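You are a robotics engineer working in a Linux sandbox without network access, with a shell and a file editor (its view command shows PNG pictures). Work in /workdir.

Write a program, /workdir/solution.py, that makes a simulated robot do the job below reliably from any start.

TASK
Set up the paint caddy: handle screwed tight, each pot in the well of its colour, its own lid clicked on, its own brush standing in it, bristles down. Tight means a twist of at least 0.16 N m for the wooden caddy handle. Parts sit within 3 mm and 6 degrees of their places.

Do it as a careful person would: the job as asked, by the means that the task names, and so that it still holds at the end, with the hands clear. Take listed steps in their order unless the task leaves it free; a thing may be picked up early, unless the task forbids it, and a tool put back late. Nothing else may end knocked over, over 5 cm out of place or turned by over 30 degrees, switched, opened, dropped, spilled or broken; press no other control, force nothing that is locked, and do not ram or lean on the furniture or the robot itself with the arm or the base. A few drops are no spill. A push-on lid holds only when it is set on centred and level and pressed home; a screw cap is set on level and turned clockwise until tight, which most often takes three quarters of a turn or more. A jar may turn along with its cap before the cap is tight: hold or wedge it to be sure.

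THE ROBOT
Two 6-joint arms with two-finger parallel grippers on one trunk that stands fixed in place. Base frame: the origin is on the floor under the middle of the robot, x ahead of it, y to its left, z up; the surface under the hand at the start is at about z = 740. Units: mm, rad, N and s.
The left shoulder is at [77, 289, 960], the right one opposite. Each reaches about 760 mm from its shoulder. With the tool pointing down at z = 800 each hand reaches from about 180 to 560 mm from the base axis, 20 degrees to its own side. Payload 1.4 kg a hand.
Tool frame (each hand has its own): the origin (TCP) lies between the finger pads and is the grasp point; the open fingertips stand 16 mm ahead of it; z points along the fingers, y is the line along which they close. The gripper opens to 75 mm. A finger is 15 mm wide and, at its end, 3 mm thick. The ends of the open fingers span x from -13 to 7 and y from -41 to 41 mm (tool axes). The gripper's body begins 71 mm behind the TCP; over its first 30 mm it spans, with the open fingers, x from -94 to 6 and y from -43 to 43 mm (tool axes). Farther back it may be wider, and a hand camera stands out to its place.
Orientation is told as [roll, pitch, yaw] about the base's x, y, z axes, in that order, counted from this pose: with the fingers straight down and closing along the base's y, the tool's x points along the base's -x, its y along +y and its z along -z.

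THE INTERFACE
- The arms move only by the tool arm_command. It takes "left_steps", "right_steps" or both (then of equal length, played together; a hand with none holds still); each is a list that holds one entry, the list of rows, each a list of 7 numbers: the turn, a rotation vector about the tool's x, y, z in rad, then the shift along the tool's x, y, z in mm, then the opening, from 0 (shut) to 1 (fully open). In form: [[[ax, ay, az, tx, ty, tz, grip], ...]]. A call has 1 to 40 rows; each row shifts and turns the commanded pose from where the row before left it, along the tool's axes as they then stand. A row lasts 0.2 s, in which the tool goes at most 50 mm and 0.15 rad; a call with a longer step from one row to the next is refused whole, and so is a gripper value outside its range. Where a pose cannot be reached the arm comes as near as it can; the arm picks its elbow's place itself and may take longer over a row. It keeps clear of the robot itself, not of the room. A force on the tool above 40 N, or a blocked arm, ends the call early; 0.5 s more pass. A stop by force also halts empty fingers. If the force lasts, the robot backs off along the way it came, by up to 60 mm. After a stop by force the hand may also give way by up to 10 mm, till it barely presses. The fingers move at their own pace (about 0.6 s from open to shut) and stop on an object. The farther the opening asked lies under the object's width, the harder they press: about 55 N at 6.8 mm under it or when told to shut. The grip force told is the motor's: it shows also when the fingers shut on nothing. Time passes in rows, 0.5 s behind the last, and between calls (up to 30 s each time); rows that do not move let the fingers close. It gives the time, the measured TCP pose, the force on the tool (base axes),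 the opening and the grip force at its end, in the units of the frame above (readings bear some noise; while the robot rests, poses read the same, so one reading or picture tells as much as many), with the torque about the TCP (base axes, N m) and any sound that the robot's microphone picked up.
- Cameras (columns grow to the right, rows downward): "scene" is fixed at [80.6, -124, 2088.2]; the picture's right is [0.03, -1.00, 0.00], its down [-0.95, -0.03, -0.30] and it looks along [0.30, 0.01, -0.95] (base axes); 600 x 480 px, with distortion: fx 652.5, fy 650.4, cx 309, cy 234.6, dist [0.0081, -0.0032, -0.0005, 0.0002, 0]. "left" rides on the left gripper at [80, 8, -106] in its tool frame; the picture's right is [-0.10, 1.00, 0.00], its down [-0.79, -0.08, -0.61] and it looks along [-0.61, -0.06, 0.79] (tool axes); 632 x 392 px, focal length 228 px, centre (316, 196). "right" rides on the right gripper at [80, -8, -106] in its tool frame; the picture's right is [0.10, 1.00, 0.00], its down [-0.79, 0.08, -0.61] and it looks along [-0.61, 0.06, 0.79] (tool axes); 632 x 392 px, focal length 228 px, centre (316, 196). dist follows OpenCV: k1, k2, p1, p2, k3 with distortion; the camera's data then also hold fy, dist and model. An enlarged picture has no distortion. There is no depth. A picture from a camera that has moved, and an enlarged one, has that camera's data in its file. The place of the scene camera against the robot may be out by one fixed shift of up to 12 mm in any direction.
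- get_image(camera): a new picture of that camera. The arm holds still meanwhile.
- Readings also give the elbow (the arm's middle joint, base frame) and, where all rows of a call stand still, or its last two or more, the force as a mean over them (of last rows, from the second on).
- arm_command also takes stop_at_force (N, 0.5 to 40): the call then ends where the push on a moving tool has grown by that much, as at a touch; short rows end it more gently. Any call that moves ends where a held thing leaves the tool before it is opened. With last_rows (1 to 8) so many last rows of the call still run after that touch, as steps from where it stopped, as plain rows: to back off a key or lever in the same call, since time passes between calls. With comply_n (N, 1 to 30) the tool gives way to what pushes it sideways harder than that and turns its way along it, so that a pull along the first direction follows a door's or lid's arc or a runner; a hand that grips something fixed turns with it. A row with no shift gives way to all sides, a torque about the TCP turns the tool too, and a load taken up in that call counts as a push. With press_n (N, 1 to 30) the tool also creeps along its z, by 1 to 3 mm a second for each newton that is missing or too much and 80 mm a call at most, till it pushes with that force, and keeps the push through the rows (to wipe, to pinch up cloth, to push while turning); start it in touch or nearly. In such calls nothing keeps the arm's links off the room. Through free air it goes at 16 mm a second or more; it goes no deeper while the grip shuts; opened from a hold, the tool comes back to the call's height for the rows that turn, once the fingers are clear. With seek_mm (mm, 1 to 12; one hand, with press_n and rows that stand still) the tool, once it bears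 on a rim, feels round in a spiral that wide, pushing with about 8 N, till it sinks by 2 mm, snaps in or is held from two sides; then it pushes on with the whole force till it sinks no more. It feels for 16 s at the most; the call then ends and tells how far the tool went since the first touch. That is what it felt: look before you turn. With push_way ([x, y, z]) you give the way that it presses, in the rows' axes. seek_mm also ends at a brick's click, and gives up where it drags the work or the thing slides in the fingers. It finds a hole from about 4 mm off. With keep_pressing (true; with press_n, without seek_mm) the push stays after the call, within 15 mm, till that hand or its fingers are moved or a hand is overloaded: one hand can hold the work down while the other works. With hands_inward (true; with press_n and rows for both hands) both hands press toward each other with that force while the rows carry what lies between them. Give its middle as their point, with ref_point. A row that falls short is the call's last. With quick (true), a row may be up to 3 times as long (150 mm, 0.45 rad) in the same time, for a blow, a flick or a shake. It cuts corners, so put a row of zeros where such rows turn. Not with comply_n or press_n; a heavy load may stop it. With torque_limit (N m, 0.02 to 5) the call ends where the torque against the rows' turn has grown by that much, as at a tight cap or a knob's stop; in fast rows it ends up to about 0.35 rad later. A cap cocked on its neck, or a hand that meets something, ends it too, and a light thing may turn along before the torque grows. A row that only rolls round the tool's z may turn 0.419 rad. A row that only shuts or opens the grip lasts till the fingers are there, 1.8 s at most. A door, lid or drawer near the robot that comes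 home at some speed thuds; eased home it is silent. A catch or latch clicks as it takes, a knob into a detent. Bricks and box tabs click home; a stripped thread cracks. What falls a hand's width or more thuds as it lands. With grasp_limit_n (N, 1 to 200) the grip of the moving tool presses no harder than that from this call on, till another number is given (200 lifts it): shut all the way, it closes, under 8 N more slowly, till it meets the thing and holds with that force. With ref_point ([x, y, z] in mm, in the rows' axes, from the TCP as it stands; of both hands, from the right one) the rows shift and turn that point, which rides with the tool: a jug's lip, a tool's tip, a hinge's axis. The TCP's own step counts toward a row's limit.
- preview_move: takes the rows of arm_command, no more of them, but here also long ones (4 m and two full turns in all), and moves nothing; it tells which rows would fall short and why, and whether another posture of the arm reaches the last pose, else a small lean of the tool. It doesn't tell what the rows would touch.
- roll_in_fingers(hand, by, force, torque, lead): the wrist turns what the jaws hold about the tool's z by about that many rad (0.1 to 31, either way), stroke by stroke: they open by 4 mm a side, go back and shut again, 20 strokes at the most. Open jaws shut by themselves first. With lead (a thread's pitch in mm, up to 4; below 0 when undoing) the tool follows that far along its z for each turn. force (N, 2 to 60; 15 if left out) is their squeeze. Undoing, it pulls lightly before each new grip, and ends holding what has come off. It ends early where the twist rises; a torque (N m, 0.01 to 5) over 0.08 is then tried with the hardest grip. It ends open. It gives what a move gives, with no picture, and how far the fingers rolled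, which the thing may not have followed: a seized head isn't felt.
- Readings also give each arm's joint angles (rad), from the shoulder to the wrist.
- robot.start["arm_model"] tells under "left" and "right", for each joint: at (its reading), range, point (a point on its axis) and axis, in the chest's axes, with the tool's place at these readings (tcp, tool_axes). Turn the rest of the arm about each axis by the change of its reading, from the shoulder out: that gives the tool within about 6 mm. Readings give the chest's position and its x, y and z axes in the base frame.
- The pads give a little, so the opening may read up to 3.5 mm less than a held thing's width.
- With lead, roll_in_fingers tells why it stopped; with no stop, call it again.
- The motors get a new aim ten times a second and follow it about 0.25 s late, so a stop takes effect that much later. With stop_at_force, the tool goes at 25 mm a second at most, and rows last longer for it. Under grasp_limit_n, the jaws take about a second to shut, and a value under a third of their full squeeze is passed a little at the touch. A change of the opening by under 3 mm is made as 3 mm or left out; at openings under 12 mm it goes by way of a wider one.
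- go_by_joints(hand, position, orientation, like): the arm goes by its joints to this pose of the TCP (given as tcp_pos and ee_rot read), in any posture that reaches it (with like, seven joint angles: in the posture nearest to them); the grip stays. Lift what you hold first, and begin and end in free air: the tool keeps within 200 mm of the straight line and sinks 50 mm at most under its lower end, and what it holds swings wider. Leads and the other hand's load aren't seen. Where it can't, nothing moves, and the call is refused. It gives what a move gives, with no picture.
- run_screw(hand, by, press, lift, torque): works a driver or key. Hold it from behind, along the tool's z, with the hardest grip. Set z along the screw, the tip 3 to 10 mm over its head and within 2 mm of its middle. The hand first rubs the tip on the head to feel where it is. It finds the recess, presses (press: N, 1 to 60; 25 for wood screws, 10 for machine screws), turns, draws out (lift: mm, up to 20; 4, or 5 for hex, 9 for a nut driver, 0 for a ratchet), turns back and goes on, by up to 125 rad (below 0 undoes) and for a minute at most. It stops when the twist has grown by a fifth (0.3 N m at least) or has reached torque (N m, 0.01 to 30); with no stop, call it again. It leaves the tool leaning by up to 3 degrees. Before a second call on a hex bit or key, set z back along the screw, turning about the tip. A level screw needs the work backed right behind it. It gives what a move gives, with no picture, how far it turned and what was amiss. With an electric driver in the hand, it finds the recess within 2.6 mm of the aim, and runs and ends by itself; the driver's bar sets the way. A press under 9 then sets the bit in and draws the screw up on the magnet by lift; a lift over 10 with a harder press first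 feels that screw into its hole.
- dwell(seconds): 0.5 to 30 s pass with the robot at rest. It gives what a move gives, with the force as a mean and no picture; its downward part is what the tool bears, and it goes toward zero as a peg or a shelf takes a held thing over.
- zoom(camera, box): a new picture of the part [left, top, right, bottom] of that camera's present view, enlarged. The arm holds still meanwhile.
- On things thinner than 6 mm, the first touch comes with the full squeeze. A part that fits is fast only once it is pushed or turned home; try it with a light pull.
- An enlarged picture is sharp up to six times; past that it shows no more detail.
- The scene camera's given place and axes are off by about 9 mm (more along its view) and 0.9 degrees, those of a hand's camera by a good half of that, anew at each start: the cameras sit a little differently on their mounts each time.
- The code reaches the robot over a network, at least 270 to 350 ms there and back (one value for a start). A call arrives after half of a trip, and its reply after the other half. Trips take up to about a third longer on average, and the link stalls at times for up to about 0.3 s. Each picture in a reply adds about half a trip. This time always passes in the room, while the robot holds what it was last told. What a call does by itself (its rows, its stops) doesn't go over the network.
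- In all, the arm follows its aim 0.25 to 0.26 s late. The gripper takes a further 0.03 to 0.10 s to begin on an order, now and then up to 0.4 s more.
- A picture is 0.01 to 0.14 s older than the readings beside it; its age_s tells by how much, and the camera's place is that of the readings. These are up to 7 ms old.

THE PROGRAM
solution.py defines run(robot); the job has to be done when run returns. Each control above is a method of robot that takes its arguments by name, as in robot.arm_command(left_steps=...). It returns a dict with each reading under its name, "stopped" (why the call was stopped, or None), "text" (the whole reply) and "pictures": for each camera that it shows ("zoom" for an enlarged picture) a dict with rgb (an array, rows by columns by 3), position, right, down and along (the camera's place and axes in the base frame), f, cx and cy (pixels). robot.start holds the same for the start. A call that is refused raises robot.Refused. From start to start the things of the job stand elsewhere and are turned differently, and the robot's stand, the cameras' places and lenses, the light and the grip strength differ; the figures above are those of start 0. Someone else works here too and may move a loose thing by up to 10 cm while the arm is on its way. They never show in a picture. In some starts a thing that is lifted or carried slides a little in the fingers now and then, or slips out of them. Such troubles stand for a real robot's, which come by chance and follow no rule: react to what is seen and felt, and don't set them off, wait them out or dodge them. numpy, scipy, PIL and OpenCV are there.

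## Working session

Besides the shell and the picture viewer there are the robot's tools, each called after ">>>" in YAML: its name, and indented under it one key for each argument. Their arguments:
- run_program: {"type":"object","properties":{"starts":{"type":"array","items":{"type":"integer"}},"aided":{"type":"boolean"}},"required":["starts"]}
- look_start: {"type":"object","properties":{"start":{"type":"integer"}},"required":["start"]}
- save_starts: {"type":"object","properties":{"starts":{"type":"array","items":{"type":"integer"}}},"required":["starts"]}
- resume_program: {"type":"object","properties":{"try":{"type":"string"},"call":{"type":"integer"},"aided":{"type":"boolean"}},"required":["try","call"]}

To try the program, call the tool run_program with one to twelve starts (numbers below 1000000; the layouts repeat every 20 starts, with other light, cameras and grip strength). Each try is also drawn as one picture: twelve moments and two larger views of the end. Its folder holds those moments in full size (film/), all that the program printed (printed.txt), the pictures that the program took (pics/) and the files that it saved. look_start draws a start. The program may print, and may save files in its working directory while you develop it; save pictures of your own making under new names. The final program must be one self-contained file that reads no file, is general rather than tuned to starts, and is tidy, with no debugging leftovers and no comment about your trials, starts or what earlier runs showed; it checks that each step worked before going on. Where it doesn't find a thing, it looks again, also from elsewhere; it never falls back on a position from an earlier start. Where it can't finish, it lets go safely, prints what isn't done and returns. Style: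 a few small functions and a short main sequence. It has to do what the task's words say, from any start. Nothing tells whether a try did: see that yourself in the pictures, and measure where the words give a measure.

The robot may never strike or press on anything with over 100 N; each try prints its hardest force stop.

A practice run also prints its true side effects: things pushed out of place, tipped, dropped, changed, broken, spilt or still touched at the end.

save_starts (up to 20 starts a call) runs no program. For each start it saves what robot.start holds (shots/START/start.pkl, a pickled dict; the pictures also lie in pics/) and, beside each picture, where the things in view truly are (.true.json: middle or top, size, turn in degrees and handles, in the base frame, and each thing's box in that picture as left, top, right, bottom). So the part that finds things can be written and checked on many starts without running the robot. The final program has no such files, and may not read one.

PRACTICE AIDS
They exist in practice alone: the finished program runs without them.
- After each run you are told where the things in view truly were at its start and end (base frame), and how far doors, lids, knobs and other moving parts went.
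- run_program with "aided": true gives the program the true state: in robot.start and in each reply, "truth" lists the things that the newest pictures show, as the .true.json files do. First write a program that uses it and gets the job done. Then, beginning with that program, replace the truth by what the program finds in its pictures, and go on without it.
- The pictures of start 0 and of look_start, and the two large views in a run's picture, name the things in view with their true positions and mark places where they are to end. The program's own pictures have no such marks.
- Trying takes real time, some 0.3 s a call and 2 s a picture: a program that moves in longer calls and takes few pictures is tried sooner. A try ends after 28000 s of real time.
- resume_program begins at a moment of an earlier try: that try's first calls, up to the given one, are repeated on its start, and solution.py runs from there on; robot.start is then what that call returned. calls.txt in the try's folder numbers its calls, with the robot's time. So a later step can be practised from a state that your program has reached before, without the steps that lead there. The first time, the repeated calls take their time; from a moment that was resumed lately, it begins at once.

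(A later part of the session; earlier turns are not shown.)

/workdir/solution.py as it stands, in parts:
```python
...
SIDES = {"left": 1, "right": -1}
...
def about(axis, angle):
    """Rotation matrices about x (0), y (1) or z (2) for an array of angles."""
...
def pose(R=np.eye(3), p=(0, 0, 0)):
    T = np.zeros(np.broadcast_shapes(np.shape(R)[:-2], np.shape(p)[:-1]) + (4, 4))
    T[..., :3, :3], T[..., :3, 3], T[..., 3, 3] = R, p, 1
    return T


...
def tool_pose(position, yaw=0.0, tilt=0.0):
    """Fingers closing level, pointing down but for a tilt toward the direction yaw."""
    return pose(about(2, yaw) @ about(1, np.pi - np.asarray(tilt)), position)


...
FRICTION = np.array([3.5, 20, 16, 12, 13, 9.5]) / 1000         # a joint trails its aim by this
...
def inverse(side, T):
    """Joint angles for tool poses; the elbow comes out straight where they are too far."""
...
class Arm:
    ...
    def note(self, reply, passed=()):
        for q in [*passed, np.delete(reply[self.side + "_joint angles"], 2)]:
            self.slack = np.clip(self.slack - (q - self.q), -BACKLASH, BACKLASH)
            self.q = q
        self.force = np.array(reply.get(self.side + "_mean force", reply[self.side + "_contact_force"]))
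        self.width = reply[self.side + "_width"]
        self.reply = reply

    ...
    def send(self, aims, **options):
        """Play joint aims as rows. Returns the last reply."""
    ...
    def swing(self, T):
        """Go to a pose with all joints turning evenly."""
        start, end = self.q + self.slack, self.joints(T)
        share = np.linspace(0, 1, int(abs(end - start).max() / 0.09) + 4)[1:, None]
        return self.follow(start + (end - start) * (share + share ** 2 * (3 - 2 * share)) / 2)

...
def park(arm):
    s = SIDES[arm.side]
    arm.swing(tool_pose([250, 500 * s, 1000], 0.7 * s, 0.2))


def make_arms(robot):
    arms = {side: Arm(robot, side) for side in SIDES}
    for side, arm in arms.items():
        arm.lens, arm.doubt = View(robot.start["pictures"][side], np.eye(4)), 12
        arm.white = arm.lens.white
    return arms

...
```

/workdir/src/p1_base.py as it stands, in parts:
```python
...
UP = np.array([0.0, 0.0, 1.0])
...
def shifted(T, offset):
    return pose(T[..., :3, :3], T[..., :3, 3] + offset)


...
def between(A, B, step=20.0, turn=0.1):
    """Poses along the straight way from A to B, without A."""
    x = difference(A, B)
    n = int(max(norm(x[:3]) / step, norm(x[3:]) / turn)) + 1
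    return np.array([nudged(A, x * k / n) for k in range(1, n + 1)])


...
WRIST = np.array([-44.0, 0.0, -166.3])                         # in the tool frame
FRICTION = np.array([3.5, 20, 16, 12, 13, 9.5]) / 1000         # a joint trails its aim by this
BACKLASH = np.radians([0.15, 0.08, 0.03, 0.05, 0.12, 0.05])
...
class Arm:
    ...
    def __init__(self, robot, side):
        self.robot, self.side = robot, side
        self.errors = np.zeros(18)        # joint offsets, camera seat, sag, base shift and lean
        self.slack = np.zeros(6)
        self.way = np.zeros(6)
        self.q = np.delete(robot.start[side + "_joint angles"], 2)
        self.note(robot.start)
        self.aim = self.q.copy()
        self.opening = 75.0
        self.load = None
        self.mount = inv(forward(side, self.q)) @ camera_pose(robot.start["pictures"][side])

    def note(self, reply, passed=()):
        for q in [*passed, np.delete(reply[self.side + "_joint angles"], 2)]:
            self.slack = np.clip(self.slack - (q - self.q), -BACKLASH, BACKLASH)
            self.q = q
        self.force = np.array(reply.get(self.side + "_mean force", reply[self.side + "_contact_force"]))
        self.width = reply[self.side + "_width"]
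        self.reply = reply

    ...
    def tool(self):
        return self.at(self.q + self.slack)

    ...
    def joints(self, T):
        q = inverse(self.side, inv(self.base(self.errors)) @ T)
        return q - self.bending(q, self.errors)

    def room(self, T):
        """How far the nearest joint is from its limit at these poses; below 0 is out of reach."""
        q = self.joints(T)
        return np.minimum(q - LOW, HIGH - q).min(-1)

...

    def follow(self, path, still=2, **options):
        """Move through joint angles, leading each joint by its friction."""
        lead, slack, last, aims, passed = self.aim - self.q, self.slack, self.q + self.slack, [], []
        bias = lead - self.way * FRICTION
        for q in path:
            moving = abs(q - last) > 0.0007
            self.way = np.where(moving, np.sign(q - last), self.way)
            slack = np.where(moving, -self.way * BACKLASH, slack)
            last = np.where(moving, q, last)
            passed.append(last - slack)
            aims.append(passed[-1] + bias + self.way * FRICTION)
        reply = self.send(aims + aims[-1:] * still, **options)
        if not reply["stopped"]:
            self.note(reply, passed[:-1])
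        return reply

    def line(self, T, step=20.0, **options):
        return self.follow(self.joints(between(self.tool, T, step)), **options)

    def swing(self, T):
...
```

```bash
cd /workdir; cat src/p2_vision.py; cat src/p3_cal.py; cat dev/e3.py; cat dev/view.py
```

```text
# ---------------------------------------------------------------- seeing

TINTS = {"red": (1, 14, 0.45, 1.2), "yellow": (50, 11, 0.55, 1.2),      # hue, its spread,
         "green": (123, 35, 0.28, 1.2), "blue": (222, 30, 0.35, 1.2),   # saturation from, to
         "pale": (42, 12, 0.17, 0.45), "brown": (28, 9, 0.3, 0.62)}


def ramp(x, width):
    return np.clip(x / width + 0.5, 0, 1)


def sample(image, pixels):
    pixels = pixels.astype(np.float32)
    return cv2.remap(image, pixels[..., 0], pixels[..., 1], cv2.INTER_LINEAR)


class View:
    """A picture with its camera's pose. Pixels that are not free are hidden by the hand."""

    def __init__(self, picture, T, white=None):
        rgb = picture["rgb"].astype(np.float32)
        if white is None:
            top, bottom = rgb.max(2), rgb.min(2)
            grey = (bottom > 0.7 * top) & (top < 250)
            white = np.median(rgb[grey & (top >= np.percentile(top[grey], 50))], 0)
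        self.T, self.white = T, white
        self.f = np.array([picture["f"], picture.get("fy", picture["f"])])
        self.centre = np.array([picture["cx"], picture["cy"]]) - 0.5
        self.light = cv2.GaussianBlur((rgb / white) ** 2.2, (0, 0), 0.6)
        self.hsv = cv2.cvtColor(cv2.GaussianBlur(rgb / white, (0, 0), 0.6), cv2.COLOR_RGB2HSV)
        self.free = np.ones(rgb.shape[:2], np.float32)
        self.maps = {}
        self.rgb = picture["rgb"]  # DEV

    def map(self, tint):
        """How much each pixel looks like this tint, from 0 to 1."""
        if tint not in self.maps:
            hue, spread, low, high = TINTS[tint]
            H, S, V = np.moveaxis(self.hsv, 2, 0)
            lit = ramp(V - 0.6, 0.3) if tint == "pale" else ramp(V - 0.1, 0.08)
            self.maps[tint] = (ramp(spread - abs((H - hue + 180) % 360 - 180), spread * 0.4)
                               * ramp(S - low, 0.1) * ramp(high - S, 0.1) * lit)
        return self.maps[tint]

    def pixels(self, points):
        v = (points - self.T[:3, 3]) @ self.T[:3, :3]
        u = v[..., :2] / np.maximum(v[..., 2:], 1) * self.f + self.centre
        return np.where(v[..., 2:] > 1, np.clip(u, -2e4, 2e4), -2e4)

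    def rays(self, pixels):
        u = (np.asarray(pixels, float) - self.centre) / self.f
        return unit(np.concatenate([u, np.ones_like(u[..., :1])], -1) @ self.T[:3, :3].T)

    def on_level(self, pixels, z):
        rays = self.rays(pixels)
        return self.T[:3, 3] + rays * (z - self.T[2, 3]) / np.minimum(rays[..., 2:], -1e-3)

    def scale(self, point):
        """Pixels per mm at this point."""
        return self.f[0] / max((point - self.T[:3, 3]) @ self.T[:3, 2], 30)

    def cover(self, hulls, margin=0):
        """The pixels that these convex sets of points take up."""
        mask = np.zeros(self.free.shape, np.uint8)
        for points in hulls:
            u = self.pixels(points)
            u = u[u[:, 0] > -2e4]
            if len(u) > 2:
                cv2.fillConvexPoly(mask, cv2.convexHull(np.int32(u * 8)), 1, shift=3)
        return cv2.dilate(mask, np.ones((2 * int(margin) + 1,) * 2, np.uint8)) > 0

    def edges(self, tints, points, tangents, normals, reach):
        """Look across a predicted outline for where its tint ends."""
        u = self.pixels(points)
        across = unit(self.pixels(points + tangents) - u)[:, ::-1] * [1, -1]
        across *= np.sign(((self.pixels(points + normals) - u) * across).sum(1))[:, None]
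        offsets = np.arange(-reach - 4, reach + 4.1, 0.5)
        spots = u[:, None] + across[:, None] * offsets[:, None]
        contrast = norm(np.gradient(sample(self.light, spots), axis=1), axis=2)
        inside = np.zeros_like(contrast)
        for tint in set(tints):
            inside[tints == tint] = sample(self.map(tint), spots[tints == tint])
        inside = uniform_filter1d(inside, 5, axis=1)
        free = uniform_filter1d(sample(self.free, spots), 13, axis=1) > 0.99
        drop = np.clip(np.roll(inside, 4, 1) - np.roll(inside, -4, 1), 0, 1) * free * (abs(offsets) <= reach)
        row = np.arange(len(u))
        best = np.argmax(drop * contrast ** 0.3 * np.exp(-0.5 * (offsets / reach) ** 2), 1).clip(4, len(offsets) - 5)
        found = drop[row, best] > 0.3
        best += np.argmax(contrast[row[:, None], best[:, None] + np.arange(-2, 3)], 1) - 2
        a, b, c = (contrast[row, best + k] for k in (-1, 0, 1))
        offset = offsets[best] + np.clip((c - a) / np.maximum(2 * b - a - c, 1e-6), -2, 2) / 4
        return u + across * offset[:, None], across, found, free[:, len(offsets) // 2]


class Fit:
    """A thing's pose, refined until its outline lies on the edges in the views.

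    spread is how far the guess may be off along and about the thing's own axes.
    """

    def __init__(self, thing, views, guess, spread, reach=8.0):
        spread, x = np.maximum(spread, 1e-6), np.zeros(6)
        for share in (1, 0.7, 0.5, 0.3, 0.15, 0.08, 0):
            T, seen, self.visible = nudged(guess, x), [], 0
            for view in views:
                tints, points, tangents, normals = thing.outline(apply(inv(T), view.T[:3, 3]))
                span = max(reach * share * view.scale(T[:3, 3]), 3)
                u, across, found, free = view.edges(tints, apply(T, points), tangents @ T[:3, :3].T,
                                                    normals @ T[:3, :3].T, min(span, 60))
                seen.append((view, points[found], u[found], across[found], max(span / 4, 0.7)))
                self.visible += free.sum()

            def misses(x):
                T = nudged(guess, x)
                return np.concatenate([((view.pixels(apply(T, points)) - u) * across).sum(1) / width
                                       for view, points, u, across, width in seen])

            for _ in range(3):
                miss, J = jacobian(misses, x, [1e-2] * 3 + [1e-4] * 3)
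                weighted = J.T / (1 + miss ** 2) ** 1.5
                self.covariance = inv(weighted @ J + np.diag(spread ** -2.0))
                x = x - self.covariance @ (weighted @ miss + x / spread ** 2)
        self.pose = nudged(guess, x)
        self.count = int((abs(misses(x)) < 2).sum())
        self.share = self.count / max(self.visible, 1)
        self.seen = seen  # DEV

    def good(self, count=25, share=0.5):
        return self.count >= count and self.share >= share


def ellipse(x, y, a, b, n):
    t = np.linspace(0, 2 * np.pi, n, endpoint=False)
    return np.c_[x + a * np.cos(t), y + b * np.sin(t), 0 * t], unit(np.c_[b * np.cos(t), a * np.sin(t), 0 * t])


class Caddy:
    """Its frame lies in the middle of its top, x along it."""
    HALF, HEIGHT, ROW = np.array([175.6, 45.7]), 32.0, 6.05
    WELLS = (-137.0, -62.0, 62.0, 137.0)

    def __init__(self):
        self.pose = None
        self.colours = list(COLOURS)
        self.filled = set()

    def outline(self, eye):
        parts = []
        for colour, x in zip(self.colours, self.WELLS):
            points, normals = ellipse(x, self.ROW, 26.45, 26.45, 32)
            parts += [("pale", points, -normals), (colour, *ellipse(x, -33.35, 19.65, 8.95, 20))]
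        for sign in (1, -1):
            for axis, n in ((0, 10), (1, 40)):
                points, normals = np.zeros((2, n, 3))
                points[:, axis], normals[:, axis] = sign * self.HALF[axis], sign
                points[:, 1 - axis] = np.linspace(-1, 1, n) * (self.HALF[1 - axis] - 9)
                parts.append(("pale", points, normals))
        tints = np.concatenate([[tint] * len(points) for tint, points, _ in parts])
        points, normals = (np.vstack([part[k] for part in parts]) for k in (1, 2))
        return tints, points, np.cross(normals, UP), normals

    def search(self, view, middle, span, yaws, scales=(1,)):
        """The pose near middle at which the caddy's top best matches the view, seen from above."""
        cell, half = 4.0, 48
        xs, ys = (middle[k] + np.arange(-span[k] - cell * half, span[k] + cell * half + 1, cell) for k in (0, 1))
        u = view.pixels(np.stack(np.meshgrid(xs, ys, [TABLE + self.HEIGHT]), -1)[:, :, 0])
        code = {"pale": (1, 0, 0), "red": (0, 1, 0), "green": (0, -1, 0), "yellow": (0, 0, 1), "blue": (0, 0, -1)}
        plan = sum(sample(view.map(tint) * view.free, u)[..., None] * np.float32(c) for tint, c in code.items())
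        plan = cv2.GaussianBlur(plan, (0, 0), 1)
        grid = np.stack(np.meshgrid(*[np.arange(-half, half + 1) * cell] * 2), -1)
        best = (-np.inf, None)
        for yaw in yaws:
            for scale in scales:
                local = grid @ about(2, yaw)[:2, :2] / scale
                stencil = np.zeros(grid.shape[:2] + (3,), np.float32)
                stencil[(abs(local) < self.HALF + 12).all(-1), 0] = -1
                stencil[(abs(local) < self.HALF).all(-1), 0] = 1
                for colour, x in zip(self.colours, self.WELLS):
                    stencil[norm(local - [x, self.ROW], axis=-1) < 26, 0] = -1
                    stencil[norm((local - [x, -33]) / [20, 9], axis=-1) < 1] = 5 * np.array(code[colour])
                _, score, _, (i, j) = cv2.minMaxLoc(cv2.matchTemplate(plan, stencil, cv2.TM_CCORR) / scale ** 2)
                if score > best[0]:
                    best = score, pose(about(2, yaw), [xs[i + half], ys[j + half], TABLE + self.HEIGHT])
        return best[1]


def levelled(T, z):
    """The upright pose at height z that is nearest to T."""
    return pose(about(2, np.arctan2(T[1, 0], T[0, 0])), [T[0, 3], T[1, 3], z])


def look(arm, points=None):
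    """A view from the hand's camera, enlarged on these points if any are given."""
    if points is None:
        picture = arm.robot.get_image(camera=arm.side)["pictures"][arm.side]
    else:
        u = arm.lens.pixels(apply(inv(arm.tool @ arm.eye), points))
        size = np.array(arm.lens.free.shape[::-1])
        low, high = np.clip(u.min(0), 0, size), np.clip(u.max(0), 0, size)
        half = size * np.clip(((high - low) / size).max(), 0.2, 1) / 2
        middle = np.clip((low + high) / 2, half, size - half)
        picture = arm.robot.zoom(camera=arm.side, box=[*map(float, middle - half), *map(float, middle + half)])["pictures"]["zoom"]
    q = inverse(arm.side, camera_pose(picture) @ inv(arm.mount)) + arm.slack
    view = View(picture, arm.at(q) @ arm.eye, None if points is None else arm.white)
    view.q, view.tool, arm.white = q, arm.at(q), view.white
    view.free[view.cover([apply(view.tool, h) for h in hand_hulls(arm.width)], arm.doubt * view.f[0] / 130)] = 0
    return view


def hand_hulls(width):
    finger = np.array([[7, 0, 16], [-8, 0, 16], [7, 4, 16], [-8, 4, 16], [8, 0, -71], [-60, 0, -71], [8, 40, -71], [-60, 40, -71], [8, 20, -30]])
    body = np.array([[x, y, z] for x in (-94, 8) for y in (-50, 50) for z in (-62, -170)])
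    return [(finger + [0, width / 2, 0]) * [1, s, 1] for s in (1, -1)] + [body]


def solve_errors(arm, sightings, caddy):
    """Fit the arm's errors to sightings (joint readings, caddy in the camera's frame, its covariance)."""
    Q, seen, covariances = (np.array(column) for column in zip(*sightings))
    spread = np.r_[[0.04, 0.015, 0.015, 0.05, 0.05, 0.05], [7] * 3, [0.006] * 3, 0.2, [15] * 3, [0.015] * 2]

    def misses(errors, dq=0):
        return difference(seen, inv(arm.at(Q + dq, errors) @ nudged(arm.mount, errors[6:12])) @ caddy)

    loose = np.stack([misses(arm.errors, dq) - misses(arm.errors) for dq in np.eye(6) * 0.001], -1)
    weights = inv(np.linalg.cholesky(2 * covariances + loose @ loose.swapaxes(1, 2)))
    for _ in range(4):
        miss, J = jacobian(lambda e: np.r_[(weights @ misses(e)[..., None]).ravel(), e / spread],
                           arm.errors, spread * 1e-3)
        arm.errors = arm.errors - spread * np.linalg.lstsq(J * spread, miss, rcond=None)[0]
    return norm(miss[:-len(spread)].reshape(-1, 6), axis=1)


def calibration_poses(arm, caddy, count):
    """Poses high over the table from which the caddy is in view, as unlike each other as can be."""
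    rng = np.random.default_rng(0)
    n = 6000
    aim = apply(caddy.pose, [0, 0, 0])
    places = rng.uniform([220, aim[1] - 350, 930], [520, aim[1] + 350, 1010], (n, 3))
    T = tool_pose(places, rng.uniform(-2, 2, n), rng.uniform(-0.4, 0.9, n)) @ pose(about(0, rng.uniform(-0.5, 0.5, n)))
    T = T[arm.room(T) > 0.08]
    corners = apply(caddy.pose, [[x, y, 0] for x in (-150, 0, 150) for y in (-45, 45)])
    u = arm.lens.pixels(apply(inv(T @ arm.eye), corners))
    inside = ((u > [30, 15]) & (u < [600, 150])).all(-1).sum(-1)
    eye = (T @ arm.eye)[:, :3, 3]
    steep = unit(eye - aim)[:, 2]
    keep = (inside >= 4) & (eye[:, 2] > 960) & (steep > 0.45) & (eye[:, 0] > 170)
    T, q = T[keep], arm.joints(T[keep])
    gap = 1 - norm(eye[keep] - aim, axis=1) / 1000
    chosen = [int(np.argmax(gap))]
    while len(chosen) < count:
        chosen.append(int(np.argmax(norm(q[:, None] - q[chosen], axis=2).min(1) * gap)))
    return T[[chosen[0]] + sorted(chosen[1:], key=lambda i: q[i, 5])]


def calibrate(arm, caddy):
    sightings, views = [], []
    for T in calibration_poses(arm, caddy, 10):
        arm.swing(T)
        view = look(arm)
        guess = caddy.pose
        if len(sightings) < 3:
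            yaw = np.arctan2(guess[1, 0], guess[0, 0])
            guess = caddy.search(view, guess[:3, 3], (90, 90), yaw + np.linspace(-0.2, 0.2, 7), (0.88, 1, 1.14))
        fit = Fit(caddy, [view], guess, [30] * 3 + [0.1] * 3, 20)
        print('cal', arm.side, fit.count, round(fit.share, 2), difference(caddy.pose, fit.pose).round(3))  # DEV
        if fit.good(90, 0.75):
            sightings.append((view.q, inv(view.T) @ fit.pose, fit.covariance))
            m = solve_errors(arm, sightings, caddy.pose)
        views.append(view)
    print('   ', m.round(1), np.degrees(arm.errors[:6]).round(2), arm.errors[6:9].round(1), arm.errors[12:16].round(1), np.degrees(arm.errors[16:]).round(2))  # DEV
    arm.doubt = 2
    return views


def park(arm):
    s = SIDES[arm.side]
    arm.swing(tool_pose([250, 500 * s, 1000], 0.7 * s, 0.2))


def make_arms(robot):
    arms = {side: Arm(robot, side) for side in SIDES}
    for side, arm in arms.items():
        arm.lens, arm.doubt = View(robot.start["pictures"][side], np.eye(4)), 12
        arm.white = arm.lens.white
    return arms

import pickle
def run(robot):
    arms=make_arms(robot);log=[]
    for a in arms.values():
        s=SIDES[a.side]
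        a.swing(tool_pose([480,250*s,960],0,.5))
        q0=a.aim.copy();L=[]
        def go(xs,still=2):
            r=a.send([q0+x*FRICTION for x in xs]+[q0+xs[-1]*FRICTION]*still);a.note(r)
            T=pose(Rotation.from_euler('xyz',r[a.side+'_ee_rot']).as_matrix()@about(1,np.pi),r[a.side+'_tcp_pos'])
            L.append((xs[-1],a.q-q0,inverse(a.side,T)-q0))
        for x in np.r_[np.arange(0,2,.2),np.arange(2,-2,-.2),np.arange(-2,2.01,.2)]: go([x],1)
        x=2
        for d in [1,1.5,2,2.5,3]:
            go([x-d]);go([],0) if 0 else go([x-d]);go(list(np.linspace(x-d,x+.5,6)));x+=.5;go([x])
        for d in [1,1.5,2,2.5,3]:
            go(list(np.linspace(x,x-d,5)));go([x-d]);go(list(np.linspace(x-d,x+.5,6)));x+=.5;go([x])
        log.append(L)
    pickle.dump(log,open('log.pkl','wb'))
import cv2,numpy as np
def grid(ims,cols=3,out='/workdir/dev/v.png',scale=1,rgb=True,labels=None):
    h=max(m.shape[0] for m in ims);w=max(m.shape[1] for m in ims)
    rows=(len(ims)+cols-1)//cols;o=np.zeros((rows*h,cols*w,3),np.uint8)
    for i,m in enumerate(ims):
        m=np.ascontiguousarray(m[:,:,::-1] if rgb else m).copy()
        if labels: cv2.putText(m,str(labels[i]),(5,22),0,.7,(0,255,255),2)
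        o[i//cols*h:i//cols*h+m.shape[0],i%cols*w:i%cols*w+m.shape[1]]=m
    if scale!=1:o=cv2.resize(o,None,fx=scale,fy=scale,interpolation=cv2.INTER_AREA if scale<1 else cv2.INTER_CUBIC)
    cv2.imwrite(out,o)
```

```bash
cd /workdir; cat dev/e2.py; cat shots/0/pics/*scene*.true.json | python3 -c "
import json,sys
d=json.load(sys.stdin)
print(type(d))
for t in (d if isinstance(d,list) else d.get('things',d)): print(t)
"; cat runs/007_start3/calls.txt | head -5; ls runs/007_start3
```

```text
import pickle
def run(robot):
    np.set_printoptions(precision=2,suppress=True,linewidth=200)
    tr={t['name']:t for t in robot.start['truth']}
    arms=make_arms(robot);caddy=Caddy();t=tr['paint caddy']
    caddy.pose=pose(about(2,np.radians(t['yaw'])),[*t['centre'][:2],776])
    for a in arms.values(): park(a)
    for a in arms.values():
        calibrate(a,caddy);park(a)
    log=[]
    def shot(a,tag,pts=None):
        v=look(a,pts);log.append(dict(tag=tag,rgb=v.rgb,T=v.T,f=v.f,c=v.centre,white=v.white,tool=v.tool,width=a.width,other={s:(b.tool,b.width,b.q) for s,b in arms.items()}))
    def box(c,h): return np.array([[c[0]+x*h[0],c[1]+y*h[1],c[2]+z*h[2]] for x in(-1,1) for y in(-1,1) for z in(-1,1)])
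    L,R=arms['left'],arms['right']
    # settle test and geometry
    R.swing(tool_pose([330,-150,900],.3,.5))
    for d in [(0,0,-20),(3,0,0),(-2,0,0),(0,2,0),(0,-3,0),(0,0,2),(1,1,-1),(-10,5,0),(30,0,0),(0,0,10)]:
        T=shifted(R.tool,d);o=[]
        for k in range(3):
            R.line(T);e=difference(T,R.tool);o.append(np.r_[R.tool[:3,3]-T[:3,3],np.degrees(norm(e[3:]))].round(1))
        print(d,*o)
    R.swing(tool_pose([340,-200,930],0,.5));R.line(tool_pose([380,-170,850],.1,.35))
    shot(R,'handle',box(tr['wooden caddy handle']['centre'],[50,50,20]))
    R.line(tool_pose([400,-120,845],-.6,.7))
    shot(R,'brush',box(tr['red chubby brush']['centre'],[20,20,80]))
    R.line(tool_pose([400,-100,840],.5,.7))
    shot(R,'stud',box([493,29,776],[30,30,30]))
    shot(R,'caddy')
    R.line(tool_pose([340,-100,830],.0,.0))
    for w in (75,50,25,0):
        R.grip(w);shot(R,'fingers');shot(R,'fz',apply(R.tool,box([0,0,-5],[10,45,20])))
    R.grip(75)
    R.line(tool_pose([340,-100,930],.0,.0))
    L.swing(tool_pose([330,230,980],-1.3,.9))
    for yaw in (0,.8,1.57,2.3,-.8,-1.2):
        T=tool_pose([330,-130,930],yaw,0)
        if R.room(T)<0: print('no',yaw);continue
        R.swing(T);shot(L,'hand',box([330,-130,1030],[120,120,130]))
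    pickle.dump((tr,log),open('log.pkl','wb'))
<class 'dict'>
{'name': 'paint caddy', 'centre': [535.0, -65.0, 764.0], 'size': [352.0, 92.0, 48.0], 'yaw': -91.0, 'tilt': 0, 'foot_top_z': [740.0, 788.0], 'box': [195, 185, 362, 235]}
{'name': 'red paint pot', 'centre': [466.0, 194.0, 771.0], 'size': [48.0, 48.0, 62.0], 'yaw': 69.0, 'tilt': 0, 'foot_top_z': [740.0, 802.0]}
{'name': 'red chubby brush', 'centre': [428.0, -357.0, 822.0], 'size': [15.0, 15.0, 149.0], 'yaw': -58.0, 'tilt': 0, 'foot_top_z': [748.0, 897.0], 'box': [413, 243, 428, 263]}
{'name': 'yellow paint pot', 'centre': [611.0, 162.0, 771.0], 'size': [48.0, 48.0, 62.0], 'yaw': 90.0, 'tilt': 0, 'foot_top_z': [740.0, 802.0], 'box': [163, 156, 190, 184]}
{'name': 'yellow chubby brush', 'centre': [453.0, -396.0, 822.0], 'size': [15.0, 15.0, 149.0], 'yaw': -58.0, 'tilt': 0, 'foot_top_z': [748.0, 897.0], 'box': [431, 231, 448, 252]}
{'name': 'green paint pot', 'centre': [498.0, 281.0, 771.0], 'size': [48.0, 48.0, 62.0], 'yaw': -71.0, 'tilt': 0, 'foot_top_z': [740.0, 802.0], 'box': [101, 203, 115, 215]}
{'name': 'green chubby brush', 'centre': [478.0, -434.0, 822.0], 'size': [15.0, 15.0, 149.0], 'yaw': -58.0, 'tilt': 0, 'foot_top_z': [748.0, 897.0], 'box': [450, 220, 468, 241]}
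{'name': 'blue paint pot', 'centre': [375.0, 276.0, 771.0], 'size': [48.0, 48.0, 62.0], 'yaw': 108.0, 'tilt': 0, 'foot_top_z': [740.0, 802.0], 'box': [106, 271, 125, 289]}
{'name': 'blue chubby brush', 'centre': [404.0, -318.0, 822.0], 'size': [15.0, 15.0, 149.0], 'yaw': -58.0, 'tilt': 0, 'foot_top_z': [748.0, 897.0], 'box': [395, 254, 409, 274]}
{'name': 'wooden caddy handle', 'centre': [394.0, 52.0, 757.0], 'size': [36.0, 36.0, 109.0], 'yaw': -2.0, 'tilt': 88, 'foot_top_z': [737.0, 777.0], 'box': [209, 244, 231, 297]}
{'name': 'red funnel lid', 'centre': [668.0, -171.0, 751.0], 'size': [56.0, 56.0, 22.0], 'yaw': 99.0, 'tilt': 0, 'foot_top_z': [740.0, 762.0], 'box': [317, 144, 342, 171]}
{'name': 'yellow funnel lid', 'centre': [348.0, 163.0, 751.0], 'size': [56.0, 56.0, 22.0], 'yaw': 162.0, 'tilt': 0, 'foot_top_z': [740.0, 762.0], 'box': [153, 280, 181, 305]}
{'name': 'green funnel lid', 'centre': [327.0, -100.0, 751.0], 'size': [56.0, 56.0, 22.0], 'yaw': -168.0, 'tilt': 0, 'foot_top_z': [740.0, 762.0], 'box': [278, 292, 304, 320]}
{'name': 'blue funnel lid', 'centre': [635.0, 14.0, 751.0], 'size': [56.0, 56.0, 22.0], 'yaw': -88.0, 'tilt': 0, 'foot_top_z': [740.0, 762.0], 'box': [233, 155, 259, 181]}
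{'name': 'brush block', 'centre': [441.0, -376.0, 764.0], 'size': [190.0, 56.0, 48.0], 'yaw': -58.0, 'tilt': 0, 'foot_top_z': [740.0, 788.0], 'box': [380, 222, 470, 291]}
1 3.2 s arm_command
2 4.4 s arm_command
3 5.7 s arm_command
4 6.9 s arm_command
5 8.2 s arm_command
calls.txt
film
film.png
log.pkl
pics
printed.txt
solution.py
```

View /workdir/start0/pics/000_scene.png

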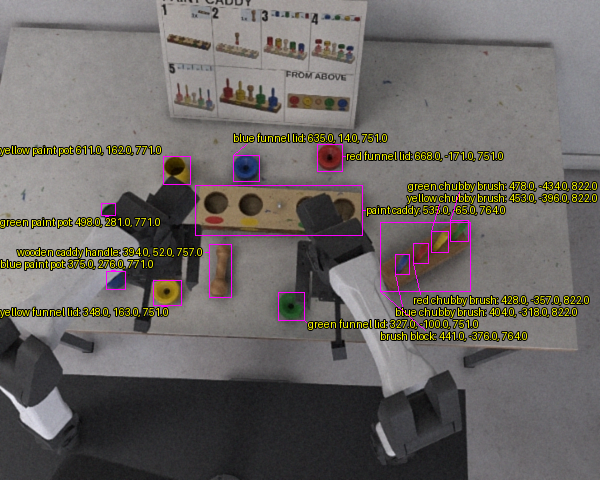

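```bash
cd /workdir; cat > dev/build.sh <<'E'
#!/bin/bash
cd /workdir/src; cat p[0-9]_*.py "$@" > ../solution.py; python3 -m py_compile ../solution.py
E
chmod +x dev/build.sh
cat > dev/e4.py <<'E'

import pickle
def run(robot):
    np.set_printoptions(precision=1,suppress=True,linewidth=200)
    arms=make_arms(robot);log=[]
    rng=np.random.default_rng(1)
    for a in arms.values():
      s=SIDES[a.side]
      for T0 in (tool_pose([480,250*s,960],0,.6),tool_pose([350,150*s,960],-.4*s,0)):
        a.swing(T0)
        L=[]
        q0=a.aim.copy();x=np.zeros(6)
        for k in range(70):
            x=x*.9+rng.normal(size=6)*FRICTION*rng.choice([.3,.6,1.2])*[2.5,1,1,1,1,1]
            n=rng.choice([1,3])
            aims=np.linspace(a.aim,q0+x,n+1)[1:]
            r=a.send(list(aims)+[aims[-1]]*1);a.note(r)
            T=pose(Rotation.from_euler('xyz',r[a.side+'_ee_rot']).as_matrix()@about(1,np.pi),r[a.side+'_tcp_pos'])
            L.append((n,x.copy(),a.q-q0,inverse(a.side,T)-q0,a.force))
        log.append(L)
      park(a)
    pickle.dump(log,open('log.pkl','wb'))
E
dev/build.sh ../dev/e4.py
```

```text
(no output)
```

>>> run_program:
  starts: [3]

```text
start 3: the program ran to its end; ended at 433 s after 286 calls; force stops 0; side effects: none; picture: runs/008_start3/film.png
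truly, at the start (base frame, mm): paint caddy middle [493.0, 29.0, 764.0], turned -87.0 degrees; red paint pot middle [330.0, 402.0, 771.0], turned 50.0 degrees; red chubby brush middle [532.0, -258.0, 822.0], turned -69.0 degrees; yellow paint pot middle [579.0, 453.0, 771.0], turned -60.0 degrees; yellow chubby brush middle [549.0, -301.0, 822.0], turned -69.0 degrees; green paint pot middle [277.0, 184.0, 771.0], turned 11.0 degrees; green chubby brush middle [565.0, -344.0, 822.0], turned -69.0 degrees; blue paint pot middle [586.0, 273.0, 771.0], turned 176.0 degrees; blue chubby brush middle [516.0, -215.0, 822.0], turned -69.0 degrees; wooden caddy handle middle [638.0, -109.0, 757.0], turned -54.0 degrees; red funnel lid middle [309.0, -100.0, 751.0], turned 134.0 degrees; yellow funnel lid middle [473.0, 262.0, 751.0], turned 53.0 degrees; green funnel lid middle [425.0, -205.0, 751.0], turned 43.0 degrees; blue funnel lid middle [371.0, 135.0, 751.0], turned -137.0 degrees; brush block middle [541.0, -280.0, 764.0], turned -69.0 degrees
truly, at the end (base frame, mm): paint caddy middle [493.0, 29.0, 764.0], turned -87.0 degrees; red paint pot middle [330.0, 402.0, 771.0], turned 50.0 degrees; red chubby brush middle [532.0, -258.0, 822.0], turned -69.0 degrees; yellow paint pot middle [579.0, 453.0, 771.0], turned -60.0 degrees; yellow chubby brush middle [549.0, -301.0, 822.0], turned -69.0 degrees; green paint pot middle [277.0, 184.0, 771.0], turned 11.0 degrees; green chubby brush middle [565.0, -344.0, 822.0], turned -69.0 degrees; blue paint pot middle [586.0, 273.0, 771.0], turned 176.0 degrees; blue chubby brush middle [516.0, -215.0, 822.0], turned -69.0 degrees; wooden caddy handle middle [638.0, -109.0, 757.0], turned -54.0 degrees; red funnel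 lid middle [309.0, -100.0, 751.0], turned 134.0 degrees; yellow funnel lid middle [473.0, 262.0, 751.0], turned 53.0 degrees; green funnel lid middle [425.0, -205.0, 751.0], turned 43.0 degrees; blue funnel lid middle [371.0, 135.0, 751.0], turned -137.0 degrees; brush block middle [541.0, -280.0, 764.0], turned -69.0 degrees
```

```bash
cd /workdir; cat > dev/fr.py <<'E'
import pickle,numpy as np,cv2
from scipy.optimize import nnls
np.set_printoptions(precision=2,suppress=True,linewidth=200)
log=pickle.load(open('runs/008_start3/log.pkl','rb'))
im=np.full((4*230,6*260,3),255,np.uint8)
for i,L in enumerate(log):
    X=np.array([l[1] for l in L])*1000;Q=np.array([l[2] for l in L])*1000;Q2=np.array([l[3] for l in L])*1000
    for j in range(6):
        x=X[:,j];q=Q[:,j]
        dq=np.diff(q);lead=(x-q)[1:]
        for a,b,l in zip(dq,lead,L[1:]):
            cv2.circle(im,(int(j*260+130+np.clip(a*4,-125,125)),int(i*230+115-b*4)),2,(255,0,0) if l[0]==1 else (0,0,255),-1)
        cv2.line(im,(j*260,i*230+115),(j*260+255,i*230+115),(0,0,0));cv2.line(im,(j*260+130,i*230),(j*260+130,i*230+225),(0,0,0))
        # fit
        best=None
        for r in np.arange(0.5,25,.25):
            p=0;P=[]
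            for v in x: p=np.clip(p,v-r,v+r);P.append(p)
            A=np.c_[np.array(P)-x,np.ones(len(x))][5:];c=np.linalg.lstsq(A,(q-x)[5:],rcond=None)[0];e=np.std(A@c-(q-x)[5:])
            if best is None or e<best[0]:best=(e,r,c)
        print(i,j,'rms %.2f r %.1f'%best[:2],best[2],'noise',np.std(Q[:,j]-Q2[:,j]).round(2))
cv2.imwrite('dev/v.png',im)
E
python3 dev/fr.py
```

```text
0 0 rms 1.45 r 7.8 [0.66 0.9 ] noise 0.77
0 1 rms 2.69 r 20.5 [1.03 4.32] noise 0.89
0 2 rms 3.49 r 16.5 [0.99 2.43] noise 1.23
0 3 rms 2.89 r 15.5 [ 1.   -1.23] noise 1.27
0 4 rms 2.09 r 12.0 [0.86 0.18] noise 1.02
0 5 rms 1.83 r 10.8 [0.91 0.68] noise 0.69
1 0 rms 1.16 r 9.0 [0.64 1.08] noise 0.7
1 1 rms 3.42 r 19.8 [1.01 1.9 ] noise 0.9
1 2 rms 3.15 r 14.5 [ 0.94 -0.23] noise 1.12
1 3 rms 2.21 r 11.2 [ 0.94 -0.84] noise 1.12
1 4 rms 1.93 r 13.2 [0.85 2.  ] noise 0.85
1 5 rms 2.12 r 10.8 [0.96 1.01] noise 0.91
2 0 rms 1.32 r 8.8 [ 0.76 -2.19] noise 0.7
2 1 rms 1.90 r 23.5 [0.91 1.8 ] noise 0.88
2 2 rms 3.02 r 16.5 [0.99 2.09] noise 1.13
2 3 rms 2.78 r 14.0 [1.09 0.01] noise 1.12
2 4 rms 1.67 r 10.2 [0.93 0.07] noise 1.03
2 5 rms 1.97 r 8.8 [ 0.97 -1.25] noise 0.96
3 0 rms 1.47 r 9.2 [0.68 0.48] noise 0.77
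3 1 rms 3.05 r 22.0 [0.95 4.52] noise 0.91
3 2 rms 3.28 r 15.2 [ 0.89 -1.43] noise 1.09
3 3 rms 2.42 r 8.5 [0.91 3.49] noise 0.91
3 4 rms 2.01 r 10.8 [0.92 0.35] noise 0.79
3 5 rms 1.74 r 9.2 [0.86 1.14] noise 0.85
```

View /workdir/dev/v.png

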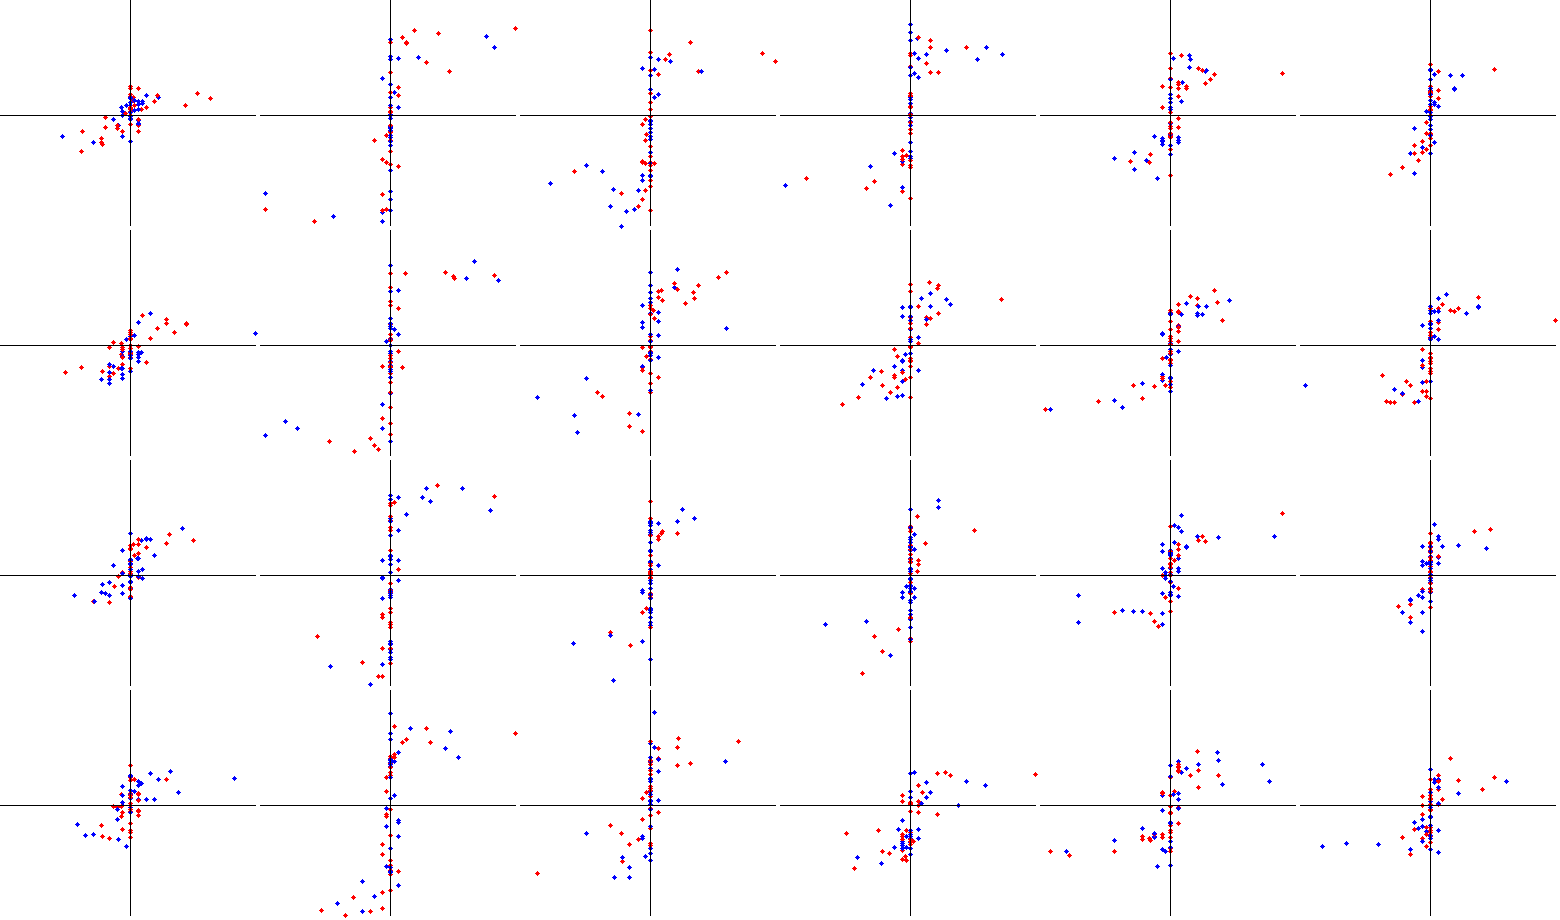

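```bash
cd /workdir; python3 - <<'E'
import re
s=open('src/p1_base.py').read()
a=s.index('    def follow(');b=s.index('    def line(')
s=s[:a]+'''    def follow(self, path, still=2, **options):
        """Move through joint angles, leading each joint by its friction."""
        start, slack, last, aims, passed = self.q, self.slack, self.q + self.slack, [], []
        for q in path:
            moving = abs(q - last) > 0.0015
            self.way = np.where(moving, np.sign(q - last), self.way)
            slack = np.where(moving, -self.way * BACKLASH, slack)
            last = np.where(moving, q, last)
            passed.append(last - slack)
            aims.append(passed[-1] + self.bias + self.way * FRICTION)
        reply = self.send(aims + aims[-1:] * still, **options)
        if not reply["stopped"]:
            self.note(reply, passed[:-1])
            miss = passed[-1] - self.q
            if not options and abs(miss).max() < 0.03:
                self.bias = self.bias + GAIN * miss * (abs(self.q - start) > 0.004)
        return reply

'''+s[b:]
s=s.replace("FRICTION = np.array([3.5, 20, 16, 12, 13, 9.5]) / 1000 ","GAIN=0.4\nFRICTION = np.array([4.5, 18, 14, 11, 10, 8.5]) / 1000 ")
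s=s.replace("        self.way = np.zeros(6)\n        self.q =","        self.way = np.zeros(6)\n        self.bias = np.zeros(6)\n        self.q =")
s=s.replace('''        for q in [*passed, np.delete(reply[self.side + "_joint angles"], 2)]:''','''        for q in [*passed, self.reading(reply)]:''')
s=s.replace('''    def note(self''','''    def reading(self, reply):
        R = Rotation.from_euler("xyz", reply[self.side + "_ee_rot"]).as_matrix() @ about(1, np.pi)
        return inverse(self.side, pose(R, reply[self.side + "_tcp_pos"]))

    def note(self''')
open('src/p1_base.py','w').write(s)
E
cat > dev/e5.py <<'E'

import pickle
def run(robot):
    np.set_printoptions(precision=1,suppress=True,linewidth=200)
    arms=make_arms(robot);log=[]
    rng=np.random.default_rng(1)
    for a in arms.values():
      s=SIDES[a.side]
      for k in range(10):
        while 1:
            T=tool_pose([rng.uniform(350,600),s*rng.uniform(0,400),925],rng.uniform(-.6,.6),rng.uniform(0,.8))
            if a.room(T)>.05 and a.room(shifted(T,UP*60))>.05: break
        a.swing(shifted(T,UP*60))
        for mode,(h,step) in enumerate([(25,8),(25,4),(25,2),(12,4),(12,2),(12,1)]):
            a.line(shifted(T,UP*h));e0=a.tool[:3,3]-T[:3,3]-UP*h;dq0=a.q+a.slack-a.joints(shifted(T,UP*h))
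            a.follow(a.joints(between(shifted(T,UP*h),T,step)))
            log.append((a.side,k,mode,e0,a.tool[:3,3]-T[:3,3],dq0,a.q+a.slack-a.joints(T),a.way.copy(),a.bias.copy(),a.joints(T)-a.joints(shifted(T,UP*h))))
      park(a)
    pickle.dump(log,open('log.pkl','wb'))
E
dev/build.sh ../dev/e5.py
```

```text
(no output)
```

>>> run_program:
  starts: [3]
  aided: true

```text
start 3: the program ran to its end; ended at 602 s after 262 calls; force stops 0; side effects: none; picture: runs/009_start3/film.png
truly, at the start (base frame, mm): paint caddy middle [493.0, 29.0, 764.0], turned -87.0 degrees; red paint pot middle [330.0, 402.0, 771.0], turned 50.0 degrees; red chubby brush middle [532.0, -258.0, 822.0], turned -69.0 degrees; yellow paint pot middle [579.0, 453.0, 771.0], turned -60.0 degrees; yellow chubby brush middle [549.0, -301.0, 822.0], turned -69.0 degrees; green paint pot middle [277.0, 184.0, 771.0], turned 11.0 degrees; green chubby brush middle [565.0, -344.0, 822.0], turned -69.0 degrees; blue paint pot middle [586.0, 273.0, 771.0], turned 176.0 degrees; blue chubby brush middle [516.0, -215.0, 822.0], turned -69.0 degrees; wooden caddy handle middle [638.0, -109.0, 757.0], turned -54.0 degrees; red funnel lid middle [309.0, -100.0, 751.0], turned 134.0 degrees; yellow funnel lid middle [473.0, 262.0, 751.0], turned 53.0 degrees; green funnel lid middle [425.0, -205.0, 751.0], turned 43.0 degrees; blue funnel lid middle [371.0, 135.0, 751.0], turned -137.0 degrees; brush block middle [541.0, -280.0, 764.0], turned -69.0 degrees
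truly, at the end (base frame, mm): paint caddy middle [493.0, 29.0, 764.0], turned -87.0 degrees; red paint pot middle [330.0, 402.0, 771.0], turned 50.0 degrees; red chubby brush middle [532.0, -258.0, 822.0], turned -69.0 degrees; yellow paint pot middle [579.0, 453.0, 771.0], turned -60.0 degrees; yellow chubby brush middle [549.0, -301.0, 822.0], turned -69.0 degrees; green paint pot middle [277.0, 184.0, 771.0], turned 11.0 degrees; green chubby brush middle [565.0, -344.0, 822.0], turned -69.0 degrees; blue paint pot middle [586.0, 273.0, 771.0], turned 176.0 degrees; blue chubby brush middle [516.0, -215.0, 822.0], turned -69.0 degrees; wooden caddy handle middle [638.0, -109.0, 757.0], turned -54.0 degrees; red funnel lid middle [309.0, -100.0, 751.0], turned 134.0 degrees; yellow funnel lid middle [473.0, 262.0, 751.0], turned 53.0 degrees; green funnel lid middle [425.0, -205.0, 751.0], turned 43.0 degrees; blue funnel lid middle [371.0, 135.0, 751.0], turned -137.0 degrees; brush block middle [541.0, -280.0, 764.0], turned -69.0 degrees
```

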